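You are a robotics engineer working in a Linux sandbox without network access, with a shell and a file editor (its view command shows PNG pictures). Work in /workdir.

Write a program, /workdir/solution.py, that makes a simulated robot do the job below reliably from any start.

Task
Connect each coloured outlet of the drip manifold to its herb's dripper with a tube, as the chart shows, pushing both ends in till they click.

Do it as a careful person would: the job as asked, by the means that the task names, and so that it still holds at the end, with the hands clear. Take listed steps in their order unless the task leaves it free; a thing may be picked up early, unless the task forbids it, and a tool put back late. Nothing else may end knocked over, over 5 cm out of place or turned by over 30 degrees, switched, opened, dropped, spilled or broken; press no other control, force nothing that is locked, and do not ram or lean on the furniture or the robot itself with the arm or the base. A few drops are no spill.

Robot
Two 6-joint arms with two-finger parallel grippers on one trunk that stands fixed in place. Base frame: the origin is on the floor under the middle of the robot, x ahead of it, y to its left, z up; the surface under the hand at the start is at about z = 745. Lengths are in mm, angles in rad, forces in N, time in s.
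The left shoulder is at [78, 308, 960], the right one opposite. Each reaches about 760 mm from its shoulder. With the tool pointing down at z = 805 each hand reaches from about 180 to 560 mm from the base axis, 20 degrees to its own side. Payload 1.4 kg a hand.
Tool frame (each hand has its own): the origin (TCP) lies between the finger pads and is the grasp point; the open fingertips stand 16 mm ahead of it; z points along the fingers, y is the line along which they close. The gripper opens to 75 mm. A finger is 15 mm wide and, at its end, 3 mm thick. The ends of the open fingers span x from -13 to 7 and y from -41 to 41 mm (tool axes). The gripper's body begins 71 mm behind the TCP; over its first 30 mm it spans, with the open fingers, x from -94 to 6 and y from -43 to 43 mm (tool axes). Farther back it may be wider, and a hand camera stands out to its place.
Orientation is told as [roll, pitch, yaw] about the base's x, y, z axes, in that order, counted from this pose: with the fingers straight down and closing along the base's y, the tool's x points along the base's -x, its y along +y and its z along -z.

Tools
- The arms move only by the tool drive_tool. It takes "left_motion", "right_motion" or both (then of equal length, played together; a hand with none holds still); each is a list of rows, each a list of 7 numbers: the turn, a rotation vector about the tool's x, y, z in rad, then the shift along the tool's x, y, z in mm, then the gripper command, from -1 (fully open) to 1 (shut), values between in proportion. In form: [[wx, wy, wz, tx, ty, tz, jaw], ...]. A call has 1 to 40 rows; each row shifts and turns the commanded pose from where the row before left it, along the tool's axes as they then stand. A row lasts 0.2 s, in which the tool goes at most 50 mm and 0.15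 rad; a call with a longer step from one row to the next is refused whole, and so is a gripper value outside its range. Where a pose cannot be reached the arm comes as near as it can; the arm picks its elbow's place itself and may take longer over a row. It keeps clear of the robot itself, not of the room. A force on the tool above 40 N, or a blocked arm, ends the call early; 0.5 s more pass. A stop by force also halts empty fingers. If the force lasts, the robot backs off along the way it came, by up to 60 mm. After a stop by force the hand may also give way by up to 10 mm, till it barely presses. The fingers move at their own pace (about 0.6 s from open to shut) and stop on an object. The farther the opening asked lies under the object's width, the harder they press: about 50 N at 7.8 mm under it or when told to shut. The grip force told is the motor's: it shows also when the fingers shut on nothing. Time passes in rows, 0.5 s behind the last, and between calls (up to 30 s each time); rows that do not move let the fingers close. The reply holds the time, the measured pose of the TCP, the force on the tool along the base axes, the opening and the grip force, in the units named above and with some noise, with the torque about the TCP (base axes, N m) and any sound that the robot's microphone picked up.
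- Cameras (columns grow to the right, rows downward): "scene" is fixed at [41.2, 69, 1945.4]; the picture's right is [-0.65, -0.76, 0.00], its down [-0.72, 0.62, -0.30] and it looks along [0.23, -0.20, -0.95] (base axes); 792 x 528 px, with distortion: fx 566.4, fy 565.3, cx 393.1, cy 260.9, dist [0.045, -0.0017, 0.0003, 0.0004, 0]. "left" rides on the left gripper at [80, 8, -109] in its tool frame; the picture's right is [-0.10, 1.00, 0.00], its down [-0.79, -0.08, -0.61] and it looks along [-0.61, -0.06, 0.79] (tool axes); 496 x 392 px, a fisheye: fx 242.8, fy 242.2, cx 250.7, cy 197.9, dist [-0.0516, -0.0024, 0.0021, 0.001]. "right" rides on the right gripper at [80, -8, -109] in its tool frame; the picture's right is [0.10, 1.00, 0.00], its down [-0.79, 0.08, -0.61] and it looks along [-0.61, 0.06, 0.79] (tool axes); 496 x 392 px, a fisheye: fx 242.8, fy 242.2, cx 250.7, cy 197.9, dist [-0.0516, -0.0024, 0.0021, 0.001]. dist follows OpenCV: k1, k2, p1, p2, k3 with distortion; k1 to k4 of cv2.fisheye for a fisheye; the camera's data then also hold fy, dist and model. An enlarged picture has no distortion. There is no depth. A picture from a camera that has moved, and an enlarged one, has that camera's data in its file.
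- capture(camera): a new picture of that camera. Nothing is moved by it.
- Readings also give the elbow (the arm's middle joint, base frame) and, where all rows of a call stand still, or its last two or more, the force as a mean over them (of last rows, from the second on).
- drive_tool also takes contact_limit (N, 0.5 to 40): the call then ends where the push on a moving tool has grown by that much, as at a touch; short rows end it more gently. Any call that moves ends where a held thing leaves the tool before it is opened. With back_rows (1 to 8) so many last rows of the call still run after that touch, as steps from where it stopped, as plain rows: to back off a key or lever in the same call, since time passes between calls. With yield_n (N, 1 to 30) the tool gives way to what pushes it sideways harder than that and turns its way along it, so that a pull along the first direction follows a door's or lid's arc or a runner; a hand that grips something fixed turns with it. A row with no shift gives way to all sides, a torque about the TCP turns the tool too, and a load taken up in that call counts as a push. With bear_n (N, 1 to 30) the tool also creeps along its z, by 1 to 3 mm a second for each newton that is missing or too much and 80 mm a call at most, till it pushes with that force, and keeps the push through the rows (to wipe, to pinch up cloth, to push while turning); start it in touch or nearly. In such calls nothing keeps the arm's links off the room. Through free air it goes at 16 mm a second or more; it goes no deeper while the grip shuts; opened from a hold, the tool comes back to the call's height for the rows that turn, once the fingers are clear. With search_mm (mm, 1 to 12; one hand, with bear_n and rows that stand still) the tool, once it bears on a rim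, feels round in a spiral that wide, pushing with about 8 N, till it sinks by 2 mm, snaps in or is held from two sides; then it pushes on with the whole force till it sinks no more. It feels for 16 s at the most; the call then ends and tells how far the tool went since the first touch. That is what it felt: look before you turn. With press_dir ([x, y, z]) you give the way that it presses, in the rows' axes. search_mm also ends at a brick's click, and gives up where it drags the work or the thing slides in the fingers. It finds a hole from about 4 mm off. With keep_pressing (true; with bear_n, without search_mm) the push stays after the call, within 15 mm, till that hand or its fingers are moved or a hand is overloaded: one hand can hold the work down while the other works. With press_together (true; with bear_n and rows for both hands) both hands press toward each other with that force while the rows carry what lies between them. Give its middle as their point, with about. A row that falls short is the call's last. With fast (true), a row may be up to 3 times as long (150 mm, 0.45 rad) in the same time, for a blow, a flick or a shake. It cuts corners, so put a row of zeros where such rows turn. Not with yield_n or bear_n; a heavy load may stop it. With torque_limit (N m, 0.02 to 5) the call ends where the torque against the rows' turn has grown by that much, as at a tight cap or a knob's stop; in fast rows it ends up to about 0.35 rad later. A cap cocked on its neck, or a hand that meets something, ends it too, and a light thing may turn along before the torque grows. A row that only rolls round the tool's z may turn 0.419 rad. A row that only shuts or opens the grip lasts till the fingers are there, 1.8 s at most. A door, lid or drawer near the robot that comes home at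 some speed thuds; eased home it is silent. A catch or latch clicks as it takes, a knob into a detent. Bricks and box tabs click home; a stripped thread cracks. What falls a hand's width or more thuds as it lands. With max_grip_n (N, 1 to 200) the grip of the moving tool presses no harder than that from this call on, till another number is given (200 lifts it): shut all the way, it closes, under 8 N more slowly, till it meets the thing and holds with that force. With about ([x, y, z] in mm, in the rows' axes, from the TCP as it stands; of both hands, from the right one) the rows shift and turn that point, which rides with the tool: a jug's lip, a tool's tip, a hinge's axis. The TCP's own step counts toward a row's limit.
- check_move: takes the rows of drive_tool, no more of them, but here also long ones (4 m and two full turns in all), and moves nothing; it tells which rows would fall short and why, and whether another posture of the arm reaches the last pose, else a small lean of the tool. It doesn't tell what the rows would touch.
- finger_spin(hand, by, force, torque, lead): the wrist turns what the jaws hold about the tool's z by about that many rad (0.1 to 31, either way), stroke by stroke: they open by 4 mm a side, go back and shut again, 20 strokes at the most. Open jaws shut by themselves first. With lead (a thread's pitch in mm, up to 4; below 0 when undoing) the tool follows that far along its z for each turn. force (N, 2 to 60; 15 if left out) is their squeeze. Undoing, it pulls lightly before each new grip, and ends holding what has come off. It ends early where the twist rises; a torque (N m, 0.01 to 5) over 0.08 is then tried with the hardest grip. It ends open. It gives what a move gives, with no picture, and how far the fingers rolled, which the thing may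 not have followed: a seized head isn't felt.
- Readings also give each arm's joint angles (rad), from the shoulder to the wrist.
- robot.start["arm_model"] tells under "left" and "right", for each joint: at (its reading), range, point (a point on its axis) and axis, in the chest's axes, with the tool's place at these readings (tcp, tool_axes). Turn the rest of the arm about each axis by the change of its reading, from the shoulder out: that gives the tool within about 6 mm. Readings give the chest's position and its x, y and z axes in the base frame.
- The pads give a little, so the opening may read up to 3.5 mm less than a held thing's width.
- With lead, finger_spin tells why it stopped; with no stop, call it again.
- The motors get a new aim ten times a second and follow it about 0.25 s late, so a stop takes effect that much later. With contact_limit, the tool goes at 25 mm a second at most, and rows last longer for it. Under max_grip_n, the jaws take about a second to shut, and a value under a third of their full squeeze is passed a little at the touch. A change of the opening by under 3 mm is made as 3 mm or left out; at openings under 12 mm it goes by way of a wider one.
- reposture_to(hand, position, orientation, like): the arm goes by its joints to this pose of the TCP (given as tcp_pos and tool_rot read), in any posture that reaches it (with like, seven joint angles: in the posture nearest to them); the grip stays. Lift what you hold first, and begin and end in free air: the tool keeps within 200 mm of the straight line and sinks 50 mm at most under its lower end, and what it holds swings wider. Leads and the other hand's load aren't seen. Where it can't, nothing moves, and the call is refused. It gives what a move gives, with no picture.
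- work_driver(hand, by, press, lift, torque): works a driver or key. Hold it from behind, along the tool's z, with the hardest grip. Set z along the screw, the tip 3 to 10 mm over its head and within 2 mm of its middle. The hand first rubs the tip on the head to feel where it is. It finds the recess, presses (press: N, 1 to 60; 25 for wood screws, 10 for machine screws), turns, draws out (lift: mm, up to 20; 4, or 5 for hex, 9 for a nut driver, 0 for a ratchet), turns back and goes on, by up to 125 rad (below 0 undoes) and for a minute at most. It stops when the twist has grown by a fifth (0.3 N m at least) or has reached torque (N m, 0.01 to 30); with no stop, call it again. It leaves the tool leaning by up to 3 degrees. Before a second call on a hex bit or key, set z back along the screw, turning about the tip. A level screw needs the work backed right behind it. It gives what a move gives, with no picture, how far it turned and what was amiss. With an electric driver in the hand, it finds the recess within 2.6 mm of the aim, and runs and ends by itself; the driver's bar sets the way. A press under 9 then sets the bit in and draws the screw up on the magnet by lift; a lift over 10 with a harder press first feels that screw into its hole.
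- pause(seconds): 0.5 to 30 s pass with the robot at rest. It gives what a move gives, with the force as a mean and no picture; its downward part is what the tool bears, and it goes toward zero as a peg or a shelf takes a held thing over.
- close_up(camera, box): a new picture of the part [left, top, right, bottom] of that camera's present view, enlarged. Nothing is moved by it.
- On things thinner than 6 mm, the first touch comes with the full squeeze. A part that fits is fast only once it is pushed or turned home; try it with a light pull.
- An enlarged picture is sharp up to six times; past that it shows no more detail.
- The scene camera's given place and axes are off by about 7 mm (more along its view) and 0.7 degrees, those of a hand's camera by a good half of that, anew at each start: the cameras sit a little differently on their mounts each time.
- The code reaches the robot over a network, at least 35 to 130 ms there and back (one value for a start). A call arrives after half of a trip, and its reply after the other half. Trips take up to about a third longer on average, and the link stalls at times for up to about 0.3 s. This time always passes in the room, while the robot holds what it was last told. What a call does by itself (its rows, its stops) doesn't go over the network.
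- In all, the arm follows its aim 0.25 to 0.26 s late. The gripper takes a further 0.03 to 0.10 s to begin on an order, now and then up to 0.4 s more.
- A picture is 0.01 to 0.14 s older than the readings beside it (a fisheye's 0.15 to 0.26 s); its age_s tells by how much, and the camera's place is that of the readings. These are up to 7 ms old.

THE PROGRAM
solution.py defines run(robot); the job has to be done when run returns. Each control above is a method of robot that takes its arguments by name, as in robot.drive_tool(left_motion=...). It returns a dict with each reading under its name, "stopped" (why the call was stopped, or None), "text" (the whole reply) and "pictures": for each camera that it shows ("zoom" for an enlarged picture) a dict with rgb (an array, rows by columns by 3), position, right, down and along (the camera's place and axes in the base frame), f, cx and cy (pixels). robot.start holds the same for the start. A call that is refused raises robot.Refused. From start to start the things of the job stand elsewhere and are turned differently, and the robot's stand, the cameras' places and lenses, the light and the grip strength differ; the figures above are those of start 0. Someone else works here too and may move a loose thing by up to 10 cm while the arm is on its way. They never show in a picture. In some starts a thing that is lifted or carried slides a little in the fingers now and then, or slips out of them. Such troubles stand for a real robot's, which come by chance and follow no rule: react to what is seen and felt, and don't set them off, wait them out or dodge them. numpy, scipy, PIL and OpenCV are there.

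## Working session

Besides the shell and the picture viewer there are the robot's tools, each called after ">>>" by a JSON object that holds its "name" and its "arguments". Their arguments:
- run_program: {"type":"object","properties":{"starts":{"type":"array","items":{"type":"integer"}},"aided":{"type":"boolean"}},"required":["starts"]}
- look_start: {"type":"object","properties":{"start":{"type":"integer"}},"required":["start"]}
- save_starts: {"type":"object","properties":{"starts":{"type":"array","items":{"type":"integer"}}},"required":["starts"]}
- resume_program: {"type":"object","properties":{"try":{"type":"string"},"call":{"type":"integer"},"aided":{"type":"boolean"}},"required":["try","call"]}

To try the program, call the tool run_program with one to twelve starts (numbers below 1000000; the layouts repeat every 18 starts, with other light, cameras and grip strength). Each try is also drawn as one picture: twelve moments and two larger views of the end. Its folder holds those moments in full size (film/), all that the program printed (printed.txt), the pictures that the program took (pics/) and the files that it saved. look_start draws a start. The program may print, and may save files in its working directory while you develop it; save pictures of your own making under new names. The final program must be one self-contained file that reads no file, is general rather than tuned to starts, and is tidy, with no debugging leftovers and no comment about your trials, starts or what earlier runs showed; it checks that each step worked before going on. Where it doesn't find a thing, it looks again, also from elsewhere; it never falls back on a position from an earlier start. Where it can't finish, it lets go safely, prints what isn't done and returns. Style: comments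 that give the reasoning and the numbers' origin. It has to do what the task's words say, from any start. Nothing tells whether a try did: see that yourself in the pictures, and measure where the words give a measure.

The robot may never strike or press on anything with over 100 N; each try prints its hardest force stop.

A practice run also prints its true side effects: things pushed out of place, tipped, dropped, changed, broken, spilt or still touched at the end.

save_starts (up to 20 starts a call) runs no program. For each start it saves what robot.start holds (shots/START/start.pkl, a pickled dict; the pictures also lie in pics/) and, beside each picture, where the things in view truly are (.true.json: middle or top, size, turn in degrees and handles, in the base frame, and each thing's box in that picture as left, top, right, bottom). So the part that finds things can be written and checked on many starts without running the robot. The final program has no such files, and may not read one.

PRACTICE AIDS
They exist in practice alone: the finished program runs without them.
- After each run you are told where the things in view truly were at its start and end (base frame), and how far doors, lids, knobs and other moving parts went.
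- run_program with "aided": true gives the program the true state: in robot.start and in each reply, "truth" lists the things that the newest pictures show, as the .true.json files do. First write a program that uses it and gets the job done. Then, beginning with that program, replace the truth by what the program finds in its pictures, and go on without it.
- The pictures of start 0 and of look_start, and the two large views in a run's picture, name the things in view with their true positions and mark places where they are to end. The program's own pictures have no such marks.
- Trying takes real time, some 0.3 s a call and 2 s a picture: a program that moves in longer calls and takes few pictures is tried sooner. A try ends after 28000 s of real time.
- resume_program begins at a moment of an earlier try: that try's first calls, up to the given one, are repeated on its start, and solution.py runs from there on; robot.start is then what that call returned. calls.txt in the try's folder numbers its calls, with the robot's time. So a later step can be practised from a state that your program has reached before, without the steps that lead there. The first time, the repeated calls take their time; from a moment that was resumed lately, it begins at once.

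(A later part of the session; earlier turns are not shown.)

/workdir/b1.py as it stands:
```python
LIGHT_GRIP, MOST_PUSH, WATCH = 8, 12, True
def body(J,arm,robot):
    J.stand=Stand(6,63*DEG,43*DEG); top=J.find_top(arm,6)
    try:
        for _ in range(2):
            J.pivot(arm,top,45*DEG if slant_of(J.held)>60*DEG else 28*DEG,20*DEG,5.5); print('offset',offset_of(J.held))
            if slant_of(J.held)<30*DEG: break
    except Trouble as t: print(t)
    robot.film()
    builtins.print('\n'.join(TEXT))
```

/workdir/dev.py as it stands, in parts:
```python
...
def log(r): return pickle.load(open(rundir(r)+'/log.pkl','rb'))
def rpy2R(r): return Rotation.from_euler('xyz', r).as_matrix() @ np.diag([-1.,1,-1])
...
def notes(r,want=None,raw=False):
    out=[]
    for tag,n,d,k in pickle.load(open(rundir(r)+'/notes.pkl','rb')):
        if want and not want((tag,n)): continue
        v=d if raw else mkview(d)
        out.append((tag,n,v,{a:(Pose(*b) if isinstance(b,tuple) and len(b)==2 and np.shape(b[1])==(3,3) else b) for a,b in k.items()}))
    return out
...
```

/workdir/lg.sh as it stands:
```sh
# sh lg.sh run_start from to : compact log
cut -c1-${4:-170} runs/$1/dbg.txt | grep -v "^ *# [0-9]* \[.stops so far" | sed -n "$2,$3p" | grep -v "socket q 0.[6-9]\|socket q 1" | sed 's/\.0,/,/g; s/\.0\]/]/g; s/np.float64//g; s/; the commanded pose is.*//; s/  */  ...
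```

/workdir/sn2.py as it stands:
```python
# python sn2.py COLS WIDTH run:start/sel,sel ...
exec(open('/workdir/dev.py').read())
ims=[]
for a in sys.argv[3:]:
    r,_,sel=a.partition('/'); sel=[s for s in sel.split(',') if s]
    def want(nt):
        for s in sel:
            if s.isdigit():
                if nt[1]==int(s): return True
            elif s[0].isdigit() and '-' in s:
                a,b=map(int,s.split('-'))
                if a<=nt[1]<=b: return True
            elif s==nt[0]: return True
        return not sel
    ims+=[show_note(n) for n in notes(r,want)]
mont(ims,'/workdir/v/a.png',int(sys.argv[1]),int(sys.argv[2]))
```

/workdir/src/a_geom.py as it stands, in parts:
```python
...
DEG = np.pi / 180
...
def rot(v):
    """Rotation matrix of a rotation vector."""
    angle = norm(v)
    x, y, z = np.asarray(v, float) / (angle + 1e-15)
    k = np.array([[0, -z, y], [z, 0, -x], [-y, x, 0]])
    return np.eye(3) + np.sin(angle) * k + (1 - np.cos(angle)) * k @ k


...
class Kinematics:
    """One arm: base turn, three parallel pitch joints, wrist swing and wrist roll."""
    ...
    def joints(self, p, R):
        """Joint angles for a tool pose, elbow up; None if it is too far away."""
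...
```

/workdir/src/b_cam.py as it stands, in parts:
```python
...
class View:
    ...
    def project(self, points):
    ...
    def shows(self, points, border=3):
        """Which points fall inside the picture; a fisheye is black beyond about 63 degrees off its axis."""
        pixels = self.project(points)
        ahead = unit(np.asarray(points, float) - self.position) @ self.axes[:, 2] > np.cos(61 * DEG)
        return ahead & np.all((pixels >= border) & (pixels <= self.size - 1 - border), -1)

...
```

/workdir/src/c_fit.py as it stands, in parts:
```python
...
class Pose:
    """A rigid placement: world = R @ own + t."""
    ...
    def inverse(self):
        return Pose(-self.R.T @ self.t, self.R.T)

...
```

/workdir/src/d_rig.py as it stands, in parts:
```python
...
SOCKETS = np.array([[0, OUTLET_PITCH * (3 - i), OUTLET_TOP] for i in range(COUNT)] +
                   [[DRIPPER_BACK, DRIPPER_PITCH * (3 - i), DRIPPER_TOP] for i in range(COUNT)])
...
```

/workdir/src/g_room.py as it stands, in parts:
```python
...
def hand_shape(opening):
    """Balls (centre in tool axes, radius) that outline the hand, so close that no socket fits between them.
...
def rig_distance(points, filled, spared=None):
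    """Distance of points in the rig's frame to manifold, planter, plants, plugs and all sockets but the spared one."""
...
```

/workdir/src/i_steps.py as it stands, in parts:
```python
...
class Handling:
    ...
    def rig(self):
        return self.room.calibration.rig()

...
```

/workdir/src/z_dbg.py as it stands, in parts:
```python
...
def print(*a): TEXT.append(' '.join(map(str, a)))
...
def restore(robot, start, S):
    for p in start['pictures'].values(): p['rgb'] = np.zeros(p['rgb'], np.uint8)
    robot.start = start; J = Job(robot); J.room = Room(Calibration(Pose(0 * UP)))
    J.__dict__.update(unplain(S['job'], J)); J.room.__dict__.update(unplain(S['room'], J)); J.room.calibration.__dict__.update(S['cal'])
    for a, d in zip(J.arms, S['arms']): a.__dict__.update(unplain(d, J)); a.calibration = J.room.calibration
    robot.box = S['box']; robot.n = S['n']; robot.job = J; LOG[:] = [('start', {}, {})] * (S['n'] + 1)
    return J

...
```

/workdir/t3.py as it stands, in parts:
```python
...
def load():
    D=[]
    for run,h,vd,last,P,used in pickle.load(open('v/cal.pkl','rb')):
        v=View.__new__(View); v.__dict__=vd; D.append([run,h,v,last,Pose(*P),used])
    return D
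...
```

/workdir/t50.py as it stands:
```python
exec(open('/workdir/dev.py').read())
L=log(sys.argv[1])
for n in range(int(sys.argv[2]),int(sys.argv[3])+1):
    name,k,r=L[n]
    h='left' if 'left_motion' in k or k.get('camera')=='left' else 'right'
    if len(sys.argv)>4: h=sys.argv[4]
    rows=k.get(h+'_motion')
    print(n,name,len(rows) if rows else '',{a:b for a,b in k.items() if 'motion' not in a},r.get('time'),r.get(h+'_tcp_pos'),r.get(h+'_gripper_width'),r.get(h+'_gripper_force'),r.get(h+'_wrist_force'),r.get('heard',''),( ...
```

View /workdir/v/a.png

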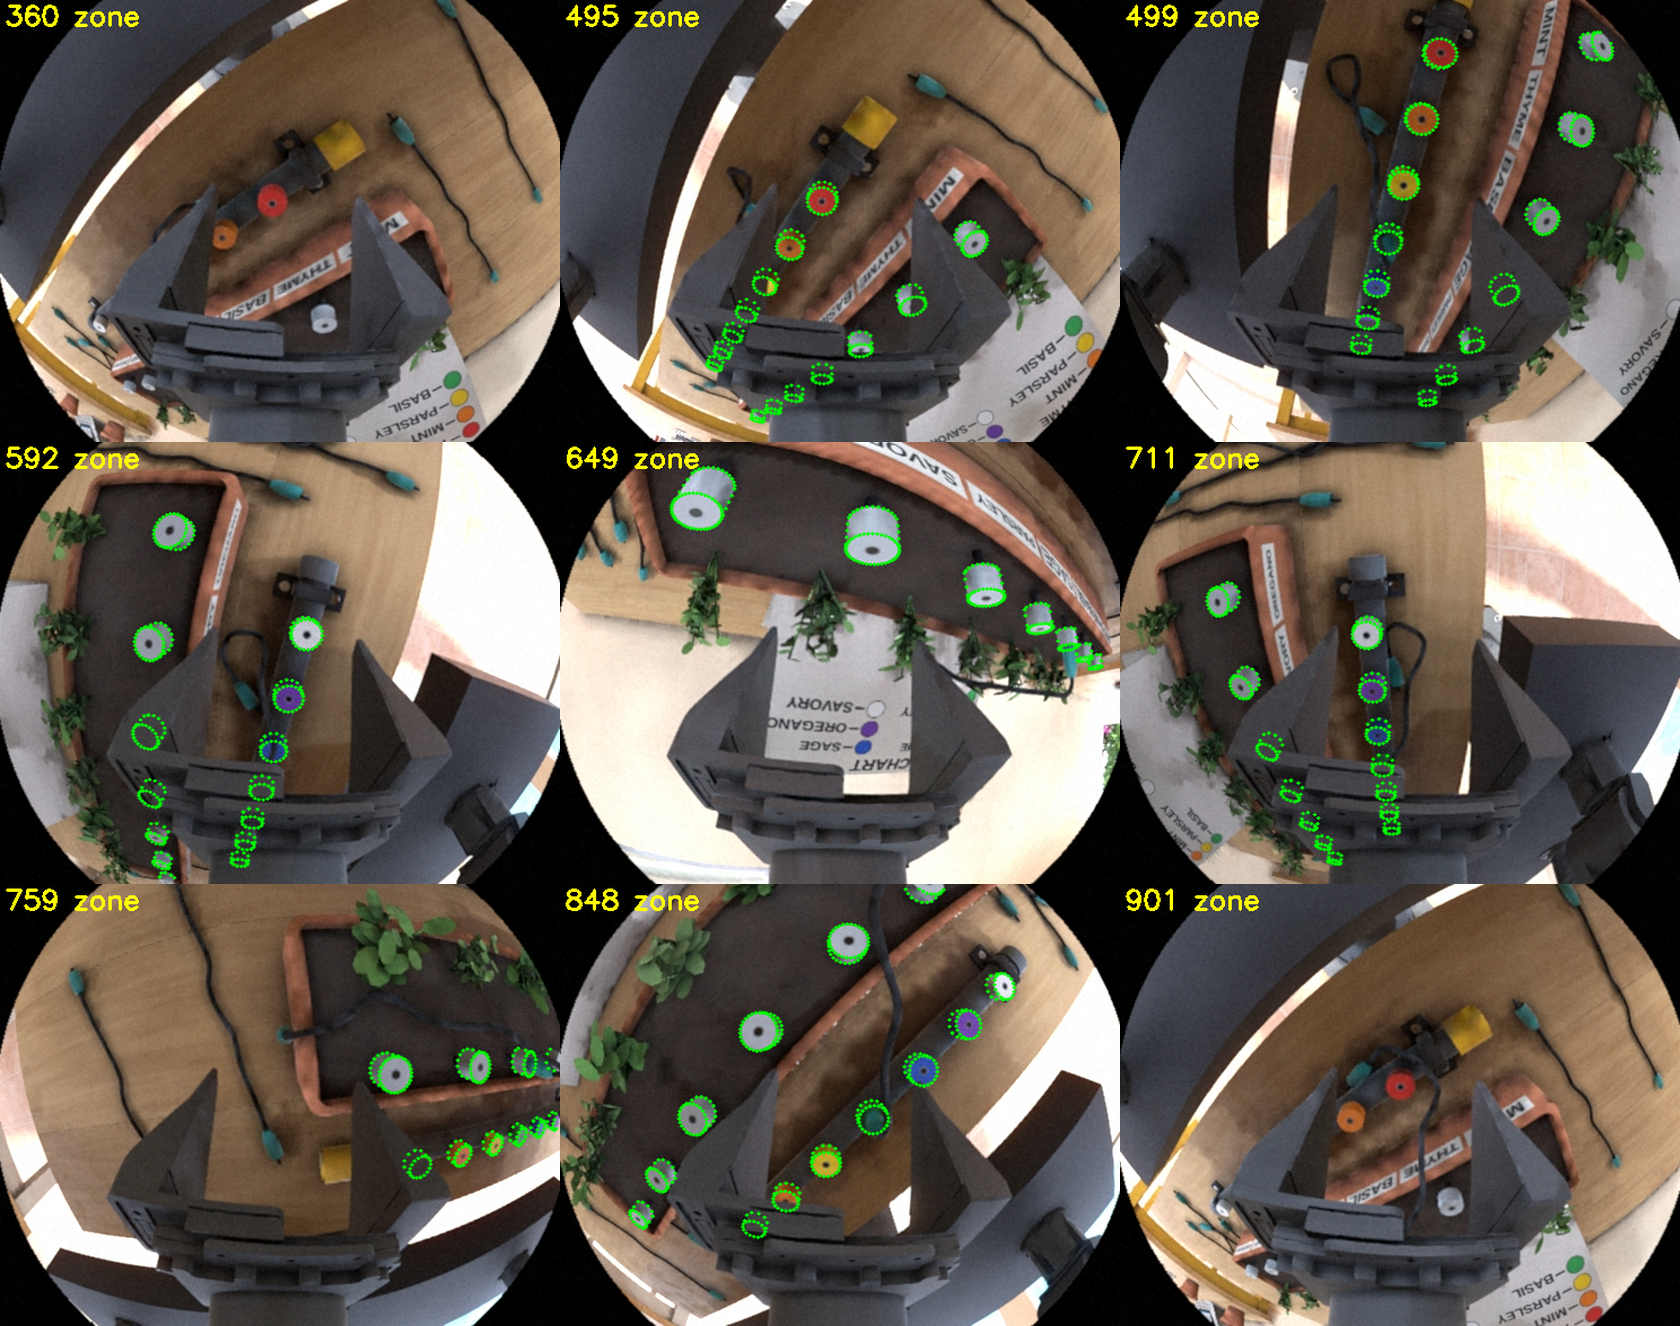

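```bash
cd /workdir && python t50.py 34:0 112 119 right | cut -c1-200; python t50.py 34:13 107 112 left| cut -c1-200; python t50.py 34:0 590 594 right| cut -c1-200; sh lg.sh 034_start0 53 59; sh lg.sh 034_start13 46 53; sh lg.sh 034_start0 320 326;  sh lg.sh 034_start7 540 551; grep -h "stopped" runs/034_start0/dbg.txt | cut -c1-160
```

```text
112 drive_tool 27 {} 198.0 [229.0, -388.5, 882.7] 75.0 0.0 [0.7, -0.7, 0.4]  
113 capture  {'camera': 'right'} None None None None None  
114 close_up  {'camera': 'right', 'box': [133, 13, 220, 99]} None None None None None  
115 drive_tool 11 {} 202.3 [256.2, -272.8, 882.1] 75.0 0.0 [0.4, 0.1, -0.3]  
116 capture  {'camera': 'right'} None None None None None  
117 drive_tool 14 {} 205.9 [407.7, -283.1, 888.1] 75.0 0.0 [0.2, 1.1, 0.4]  stopped in row 14 (right hand): the force on the tool passed
118 drive_tool 29 {} 212.5 [145.6, -69.7, 890.6] 75.0 0.1 [-0.4, 1.2, 0.7]  
119 capture  {'camera': 'right'} None None None None None  
107 drive_tool 13 {} 174.5 [370.2, 291.2, 867.3] 22.7 0.0 [0.1, 0.1, 1.0]  
108 close_up  {'camera': 'left', 'box': [201, 74, 279, 152]} None None None None None  
109 drive_tool 3 {} 176.3 [351.2, 296.2, 806.6] 22.7 0.0 [0.6, -1.0, 0.1]  
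110 close_up  {'camera': 'left', 'box': [222, 72, 326, 176]} None None None None None  
111 drive_tool 2 {} 177.5 [350.5, 296.7, 799.2] 22.7 0.2 [0.6, -0.9, 1.5]  stopped in row 2 (left hand): the force on the tool passed i
112 close_up  {'camera': 'scene', 'box': [179, 0, 661, 481]} None None None None None  
590 close_up  {'camera': 'right', 'box': [279, 130, 358, 210]} None None None None None  
591 drive_tool 17 {} 880.4 [263.8, -359.8, 854.5] 34.7 0.1 [-2.0, 0.2, -0.6]  
592 close_up  {'camera': 'right', 'box': [210, 38, 305, 133]} None None None None None  
593 drive_tool 3 {} 883.3 [269.9, -354.2, 811.8] 34.7 0.1 [0.2, -0.2, 1.8]  stopped in row 3 (right hand): the force on the tool passed 
594 close_up  {'camera': 'scene', 'box': [200, 52, 582, 434]} None None None None None  
 plugged 3 n=108 t=180.6
 candidates [(4.7, -1, -291, 6), (7.1, 1, -354, 6), (1.2, 20, -247, 25)]
 candidates [(4.7, 0, -291, 6), (7.1, 1, -354, 6), (1.2, 21, -247, 25)]
 # 117 ['stopped=stopped in row 14 (right hand): the force on the tool passed its limit at 40 N (the readings are from after the stop)
 candidates [(4.7, 1, -290, 6), (7.1, 2, -353, 6), (1.2, 22, -246, 25), (6.1, 23, 294, 6)]
 candidates [(4.7, 1, -290, 6), (7.1, 2, -353, 6), (1.2, 22, -246, 25), (6.1, 23, 294, 6), (5.9, 21, 294, 6), (6.8, 1, -348, 6), (9.4, -2, -413, 6)]
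RELAY right 7.73687334529574 125
 E2 left 106 landed 215 err -30 tilt 27 askew -21 cost inf
MOVE left 106
 grasp slant 27 twist 0 roll 7 lean 1 open 23 back 48
 rest q 1.05 tilt 60 az 20 [ 51.7 206.4 9.8] ([274, 366, 752], -82, 90)
 grasp slant 45 twist 34 roll 7 lean 1 open 23 back 48
 rest q 1.02 tilt 61 az 20 [ 51.8 206. 9.1] ([274, 366, 752], -82, 90)
 # 111 ['stopped=stopped in row 2 (left hand): the force on the tool passed its limit at 40 N (the readings are from after the stop)
TROUBLE stopped in row 2 (left hand): the force on the tool passed its limit at 40 N (the readings are from after the stop)
 E2 left 590 landed 177 err -34 tilt 44 askew -28 cost inf
MOVE right 590
 grasp slant 56 twist -0 roll 0 lean 12 open 34 back 48
 rest q 1.07 tilt 53 az -167 [ -38. -161.5 11. ] ([240, -361, 758], 101, 53)
 grasp slant 65 twist -8 roll 0 lean 12 open 34 back 48
 # 593 ['stopped=stopped in row 3 (right hand): the force on the tool passed its limit at 40 N (the readings are from after the stop)
TROUBLE stopped in row 3 (right hand): the force on the tool passed its limit at 40 N (the readings are from after the stop)
TUBE (4, 10) right [inf 2.9] [ -11.2 -437.2 5.1] 985 1450.2
 grasp slant 76 twist -0 roll 0 lean -14 open 34 back 14
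 rest q 1.10 tilt 91 az -174 [ -0.9 -436.1 6.5] ([278, -687, 752], -86, 90)
 grasp slant 76 twist -0 roll 0 lean -15 open 34 back 14
 rest q 1.09 tilt 91 az -174 [ -0.4 -437.1 7.6] ([278, -687, 752], -86, 90)
 rest q 1.12 tilt 91 az -175 [ -1.3 -437.4 7.7] ([278, -687, 752], -86, 90)
 miss 10.8 [8.6 7.2 9.7] [-0.3 0.9 0.2]
 rest q 1.10 tilt 91 az -174 [ -1.9 -437.2 8. ] ([278, -687, 752], -86, 90)
 miss 8.9 [ 6.3 7.3 11.2] [-0.1 0.4 1.1]
 rest q 1.14 tilt 91 az -174 [ -0.9 -437. 8.1] ([278, -687, 752], -86, 90)
 miss 0.6 [-2.2 3.1 11.3] [ 1.1 -2.4 -0.8]
TROUBLE the hand does not get down to the connector 1004
     # 117 ['stopped=stopped in row 14 (right hand): the force on the tool passed its limit at 40 N (the readings are from after the stop); the commanded pose i
     # 193 ['stopped=stopped in row 3 (right hand): the held thing left the tool; the commanded pose is now the measured one']
  AGAIN stopped in row 3 (right hand): the held thing left the tool; the commanded pose is now the measured one 193
TROUBLE stopped in row 3 (right hand): the held thing left the tool; the commanded pose is now the measured one 194
     # 410 ['stopped=stopped in row 3 (right hand): the held thing left the tool; the commanded pose is now the measured one']
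  AGAIN stopped in row 3 (right hand): the held thing left the tool; the commanded pose is now the measured one 410
TROUBLE stopped in row 3 (right hand): the held thing left the tool; the commanded pose is now the measured one 411
     # 580 ['stopped=stopped in row 3 (right hand): the held thing left the tool; the commanded pose is now the measured one']
  AGAIN stopped in row 3 (right hand): the held thing left the tool; the commanded pose is now the measured one 580
TROUBLE stopped in row 3 (right hand): the held thing left the tool; the commanded pose is now the measured one 581
     # 593 ['stopped=stopped in row 3 (right hand): the force on the tool passed its limit at 40 N (the readings are from after the stop); the commanded pose is
TROUBLE stopped in row 3 (right hand): the force on the tool passed its limit at 40 N (the readings are from after the stop); the commanded pose is now the meas
     # 670 ['stopped=stopped in row 3 (right hand): the held thing left the tool; the commanded pose is now the measured one']
  AGAIN stopped in row 3 (right hand): the held thing left the tool; the commanded pose is now the measured one 670
TROUBLE stopped in row 3 (right hand): the held thing left the tool; the commanded pose is now the measured one 671
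```

```bash
cd /workdir && python sn2.py 4 420 34:0/112-118 34:13/107-113,129-133 34:7/986-1004
```

```text
(no output)
```

View /workdir/v/a.png

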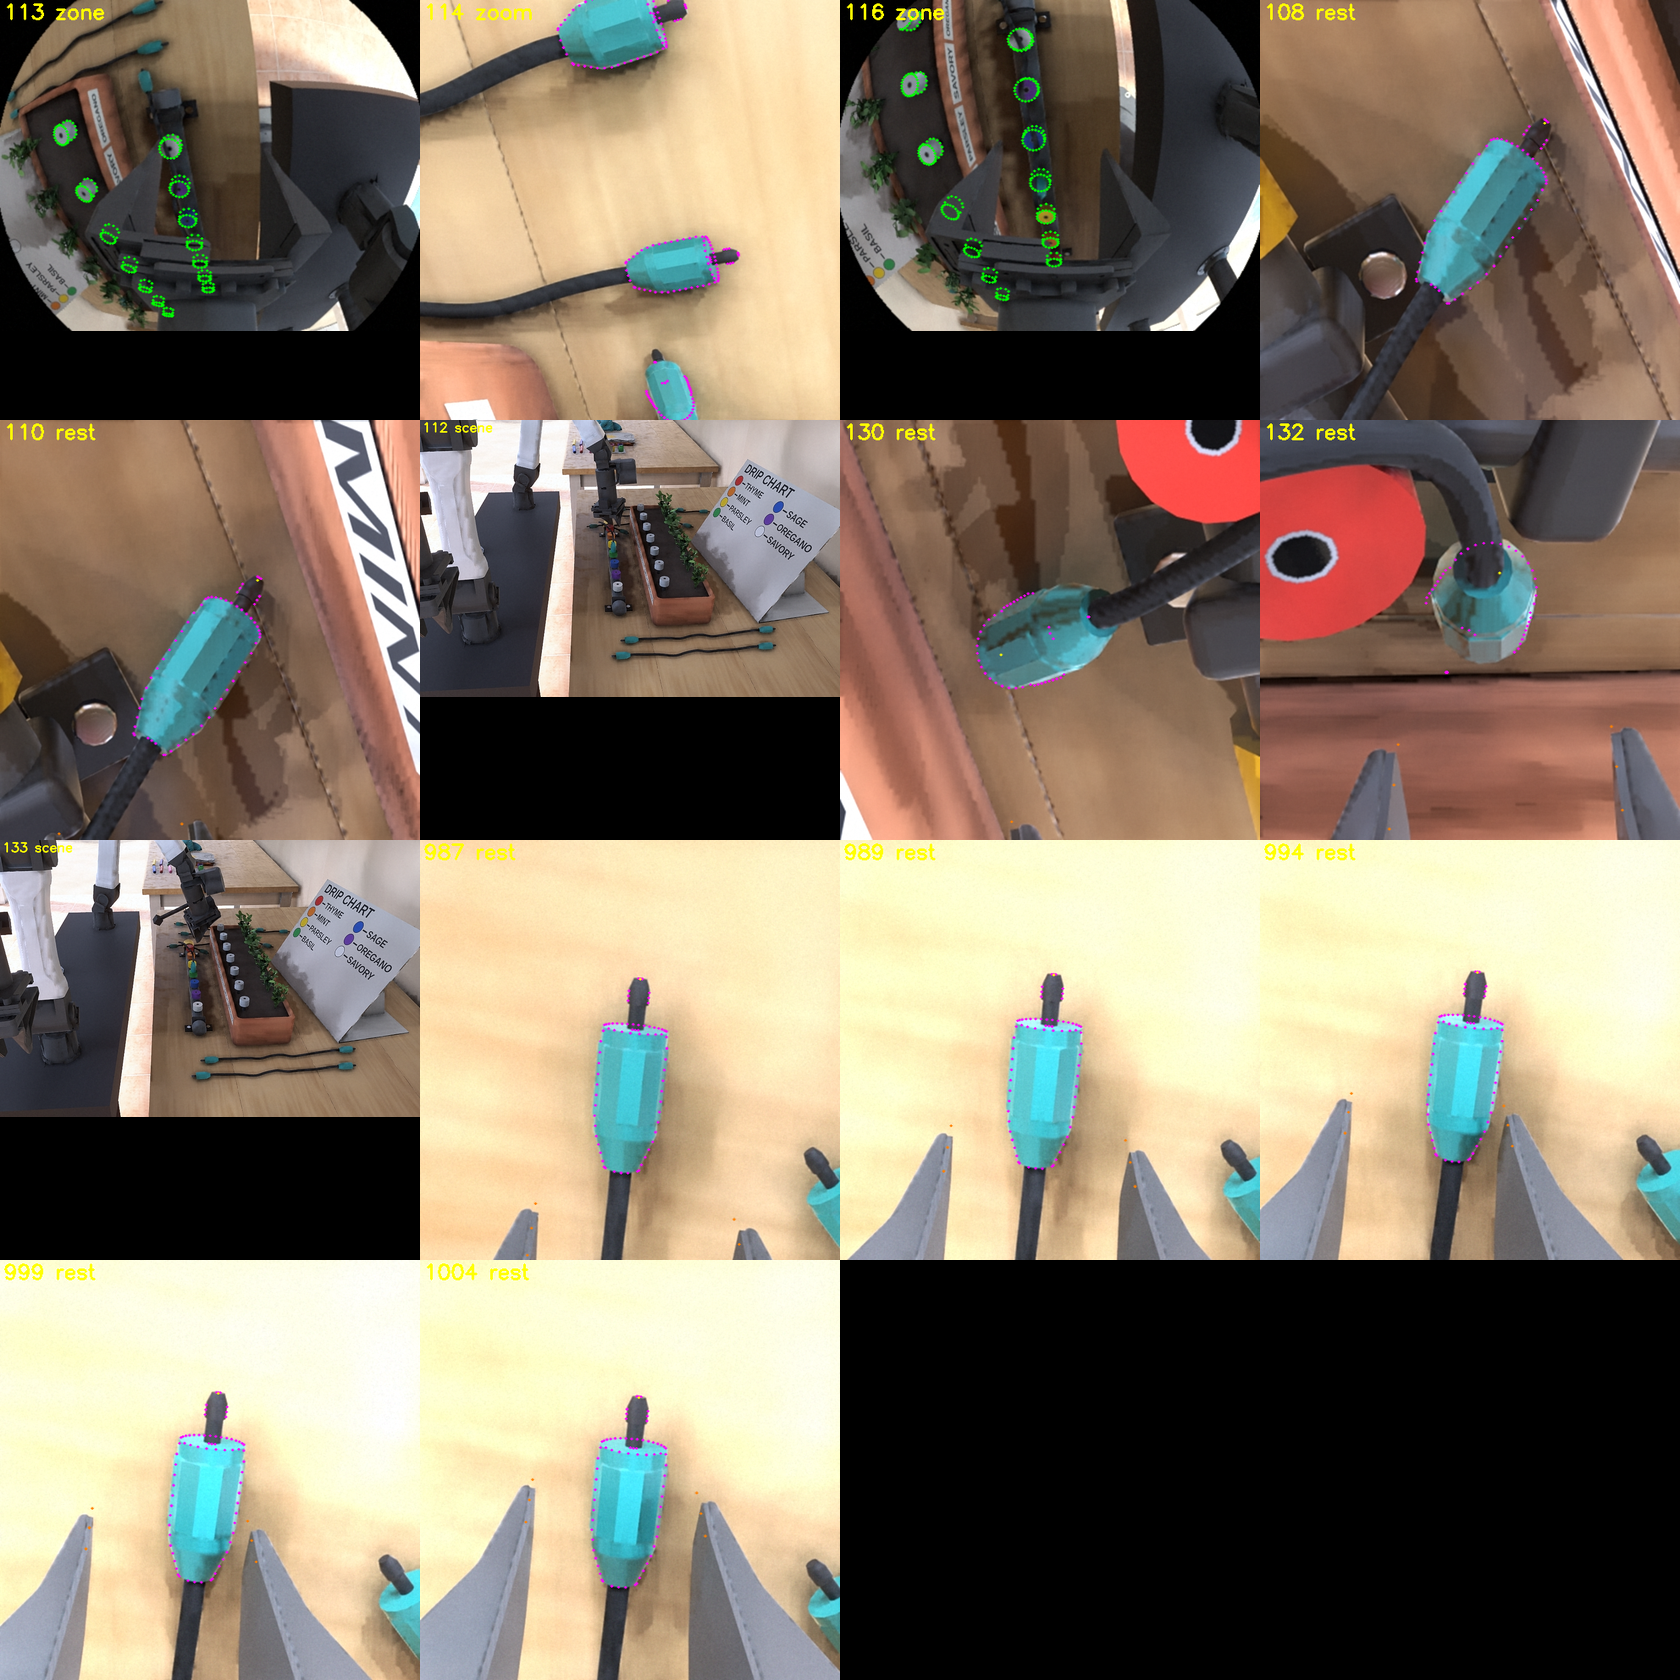

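```bash
cd /workdir && python - <<'E'
exec(open('/workdir/dev.py').read())
L=log('34:7'); kin=Kinematics(L[0][2],'right'); aim=None
for n in range(978,1005):
    name,k,r=L[n]
    if 'right_motion' in k:
        read=Pose(r['right_tcp_pos'],rpy2R(r['right_tool_rot']))
        if aim:
            for row in k['right_motion']: aim=aim@Pose(row[3:6],rot(np.array(row[:3])))
        if r['stopped']: aim=read
        if aim: print(n,len(k['right_motion']),aim.t,read.t,(kin.joints(aim.t,aim.R)-kin.joints(read.t,read.R))/DEG,kin.joints(read.t,read.R)/DEG,r['right_wrist_force'],r['right_gripper_width'],r['text'][-100:] if 'short' in r['text'] else '')
print(L[117][2]['text'][:10]); L=log('34:0'); print(L[117][2]['text']); print(np.array(L[117][1]['right_motion']))
E
```

```text
980 20 [ 279.   -61.2 1036.4] [ 279.   -61.2 1036.4] [0. 0. 0. 0. 0. 0.] [ 54.85   4.23  87.86  76.88  89.71 -75.12] [0.8, 2.3, 0.2] 0.0 
983 1 [ 279.   -61.2 1036.4] [ 279.4  -60.8 1036.4] [-0.01 -0.04  0.02  0.13 -0.05 -0.12] [ 54.86   4.26  87.84  76.75  89.76 -75.  ] [0.2, 0.1, 0.2] 25.9 
984 5 [ 272.35  -51.54 1090.18] [ 273.9  -51.5 1087.8] [ 0.28 -0.22 -0.28  0.25  0.13  0.26] [ 56.08   3.26  77.58  82.33  88.83 -74.17] [0.4, -0.6, -1.3] 25.9 
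985 2 [ 266.86  -41.85 1079.08] [ 267.2  -43.2 1078.9] [ 0.09  0.18 -0.26  0.05 -0.18 -0.08] [ 57.49   3.56  79.2   80.78  88.2  -72.99] [-1.4, -2.8, -3.2] 25.9 
986 28 [ 300.14 -688.25  823.05] [ 299.3 -686.1  822.4] [-0.1   1.06 -2.15  1.26  0.01  0.17] [-50.24  60.75  51.84  73.68  99.26 -56.25] [2.1, -2.9, 0.3] 34.0 
988 2 [ 294.67 -691.07  789.24] [ 294.6 -689.6  791.5] [-0.03  0.58 -0.56 -0.02  0.22 -0.13] [-50.37  64.73  51.98  70.77 101.15 -55.33] [4.0, -4.5, -1.2] 34.0 
990 2 [ 293.82 -695.41  783.26] [ 295.2 -694.1  786.5] [-0.13  0.9  -0.87  0.38  0.27 -0.32] [-50.55  65.2   52.12  69.27 101.47 -55.67] [-0.2, 0.3, 0.6] 34.0 
991 2 [ 293.24 -698.46  788.39] [ 294.7 -695.8  788.6] [-0.29  0.05 -0.07 -0.31  0.18 -0.09] [-50.59  65.44  51.28  69.97 101.82 -56.14] [-0.5, 1.5, -0.6] 34.0 
992 2 [ 292.23 -700.01  790.35] [ 292.5 -696.8  787.1] [-0.2   0.25 -1.24  0.71  0.23  0.06] [-50.86  65.    52.44  68.95 101.87 -56.35] [1.0, -1.0, 0.4] 34.0 
993 5 [ 294.19 -695.85  766.61] [ 294.1 -695.8  770.9] [-0.15  0.88 -0.8   0.22 -0.46  0.  ] [-50.86  66.58  52.94  66.92 101.22 -56.11] [-0.3, 0.9, 0.2] 34.0 
995 2 [ 290.92 -701.02  784.01] [ 289.9 -696.9  777.5] [-0.18 -0.26 -1.13  0.64  0.1  -0.12] [-51.05  65.95  52.96  67.87 102.1  -56.24] [0.4, -0.3, -1.1] 34.0 
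996 2 [ 291.45 -701.43  785.39] [ 290.9 -698.5  781.1] [-0.23 -0.15 -0.85  0.48 -0.18 -0.1 ] [-51.04  65.64  52.67  68.03 102.18 -56.32] [-1.5, 1.3, 0.4] 34.0 
997 2 [ 291.8  -701.44  785.79] [ 290.9 -698.8  782.2] [-0.15 -0.05 -0.85  0.41 -0.07  0.02] [-51.17  65.45  52.66  68.1  101.84 -56.47] [0.6, -1.4, -0.3] 34.0 
998 5 [ 290.5  -694.58  769.06] [ 291.5 -695.9  773. ] [-0.01  0.23  0.52 -0.47 -0.03  0.04] [-51.22  65.48  54.49  66.14 100.89 -56.35] [-0.1, 0.4, 1.1] 34.0 
1000 2 [ 290.41 -701.19  786.72] [ 290.8 -699.7  783.2] [-0.03  0.01 -0.74  0.69  0.38  0.05] [-51.23  65.17  52.95  67.79 101.91 -56.53] [5.0, -5.9, -1.5] 34.0 
1001 2 [ 289.75 -700.28  782.75] [ 290.2 -700.5  783.2] [-0.    0.24 -0.3   0.26  0.11  0.31] [-51.24  65.43  52.54  68.04 102.25 -56.47] [-0.6, 0.8, 0.6] 34.0 
1002 2 [ 291.78 -700.83  786.11] [ 291.2 -700.6  784.8] [ 0.05 -0.07 -0.17  0.1   0.09  0.3 ] [-51.29  65.25  52.38  68.21 101.82 -56.6 ] [0.1, 1.8, -0.2] 34.0 
1003 4 [ 285.75 -695.1   779.16] [ 284.3 -692.1  775.3] [-0.09 -0.51 -0.09 -0.3   0.01 -0.1 ] [-51.18  63.98  57.45  65.38 102.22 -56.2 ] [1.1, -2.4, -0.8] 34.0 
time: 197.
time: 205.9
left_tcp_pos: [98.0, 502.0, 1051.5]
left_tool_rot: [-0.043, -0.248, 1.454]
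left_wrist_force: [-0.5, -0.1, -0.2]
left_torque: [-0.01, 0.02, -0.01]
left_gripper_width: 26.0
left_gripper_force: 0.0
left_joint angles: [-1.421, -0.269, 0.0, 1.756, 1.407, 1.536, 0.033]
left_elbow: [52.1, 250.0, 1214.0]
right_tcp_pos: [407.7, -283.1, 888.1]
right_tool_rot: [0.021, 0.333, 2.052]
right_wrist_force: [0.2, 1.1, 0.4]
right_torque: [0.0, -0.04, 0.0]
right_gripper_width: 75.0
right_gripper_force: 0.0
right_joint angles: [0.326, 0.281, 0.0, 1.976, 0.852, 1.902, -1.728]
right_elbow: [148.0, -270.1, 1214.2]
right joints allow a turn about the tool's z of: [4.014, -0.175]
chest position: [0.1, 0.1, 960.0]
chest axes: [[1.0, 0.0, 0.0], [0.0, 1.0, 0.0], [0.0, 0.0, 1.0]]
stops so far: 1, the hardest at 40 N
stopped in row 14 (right hand): the force on the tool passed its limit at 40 N (the readings are from after the stop); the commanded pose is now the measured one
[[  0.    -0.    -0.     3.26  -4.06 -36.47  -1.  ]
 [  0.    -0.    -0.     6.98   0.56 -37.21  -1.  ]
 [  0.    -0.    -0.    10.62   5.35 -37.04  -1.  ]
 [  0.04   0.01  -0.12  -3.03 -24.84  -0.52  -1.  ]
 [  0.04   0.02  -0.11  -0.1  -25.02   0.19  -1.  ]
 [  0.03   0.02  -0.11   2.79 -24.69   0.94  -1.  ]
 [  0.03   0.03  -0.11   5.56 -23.87   1.73  -1.  ]
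 [  0.02   0.03  -0.11   8.12 -22.62   2.54  -1.  ]
 [  0.02   0.04  -0.11  10.39 -20.96   3.38  -1.  ]
 [ -0.    -0.    -0.    -9.61  -5.63  30.46  -1.  ]
 [ -0.    -0.    -0.   -10.08  -2.    30.03  -1.  ]
 [ -0.    -0.    -0.   -10.39   1.55  29.19  -1.  ]
 [ -0.    -0.    -0.   -10.54   4.97  27.96  -1.  ]
 [  0.     0.     0.     0.     0.     0.    -1.  ]]
```

```bash
cd /workdir && cat > t64.py <<'E'
exec(open('/workdir/dev.py').read())
for r in ('38:6','38:11','32:18'):
    N=[n for n in notes(r,lambda x:x[0] in('survey','read')) if n[3]['rig'] is not None]
    G=np.stack(np.meshgrid(np.arange(120,270,3.),np.arange(-300,300,3.),np.arange(80,200,3.),indexing='ij'),-1); P=G.reshape(-1,3)
    yes=np.zeros(len(P)); seen=np.zeros(len(P))
    for tag,n,v,k in N:
        s=v.soft; g=cv2.dilate(((s[...,1]>1.1*s[...,0])&(s[...,1]>1.2*s[...,2])).astype(np.uint8),np.ones((3,3))).astype(np.float32)
        X=k['rig'](P); px=v.project(X); sh=v.shows(X); px=np.clip(px,0,v.size-1).astype(int)
        grey=(np.ptp(s,axis=2)<0.25*s.max(2))&(s.max(2)<110)&(s[...,2]>=s[...,0])
        sh&=~grey[px[:,1],px[:,0]]
        yes+=sh*g[px[:,1],px[:,0]]; seen+=sh
    Q=P[(seen>=5)&(yes>=0.85*seen)]
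    print(r,[(int(y),*np.percentile(Q[np.abs(Q[:,1]-y)<37][:,0],[1,99]).round(),Q[np.abs(Q[:,1]-y)<37][:,2].max()) for y in SOCKETS[7:,1] if (np.abs(Q[:,1]-y)<37).sum()>5])
E
python t64.py | sed 's/np.float64//g'; ls runs/034_start0; python res.py 34:0 117 b1.py; python - <<'E'
exec(open('/workdir/dev.py').read()); exec(open('/workdir/src/z_dbg.py').read()); import builtins
st,S=pickle.load(open('/workdir/v/snap_34:0_117.pkl','rb'))
class R: pass
J=restore(R(),st,S); a=J.arms[1]; pl=J.rig.inverse()@a.pose; c,r=hand_shape(75.)
d=rig_distance(pl(c),[3])-r; builtins.print(pl.t,d.min(),pl(c)[d.argmin()],c[d.argmin()])
E
```

```text
38:6 [(148, (161.0), (192.0), (155.0)), (74, (135.0), (210.0), (149.0)), (0, (162.0), (236.0), (137.0)), (-74, (168.0), (213.0), (134.0)), (-148, (162.0), (195.0), (131.0)), (-222, (168.0), (183.0), (131.0))]
38:11 [(222, (159.0), (225.0), (146.0)), (148, (123.0), (195.0), (161.0)), (74, (156.0), (231.0), (155.0)), (0, (159.0), (210.0), (137.0)), (-74, (165.0), (207.0), (134.0)), (-148, (162.0), (192.0), (143.0)), (-222, (171.0), (198.0), (122.0))]
32:18 [(222, (162.0), (243.0), (137.0)), (148, (129.0), (225.0), (152.0)), (74, (135.0), (246.0), (152.0)), (0, (135.0), (210.0), (158.0)), (-74, (150.0), (219.0), (149.0)), (-148, (165.0), (246.0), (122.0)), (-222, (172.0), (180.0), (122.0))]
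calls.txt
dbg.txt
film
film.png
log.pkl
notes.pkl
pics
printed.txt
solution.py
[128.5 -78.9 146.5] 4.972150914050815 [170.  -70.4 134.2] [  7.  -40.5  16. ]
```

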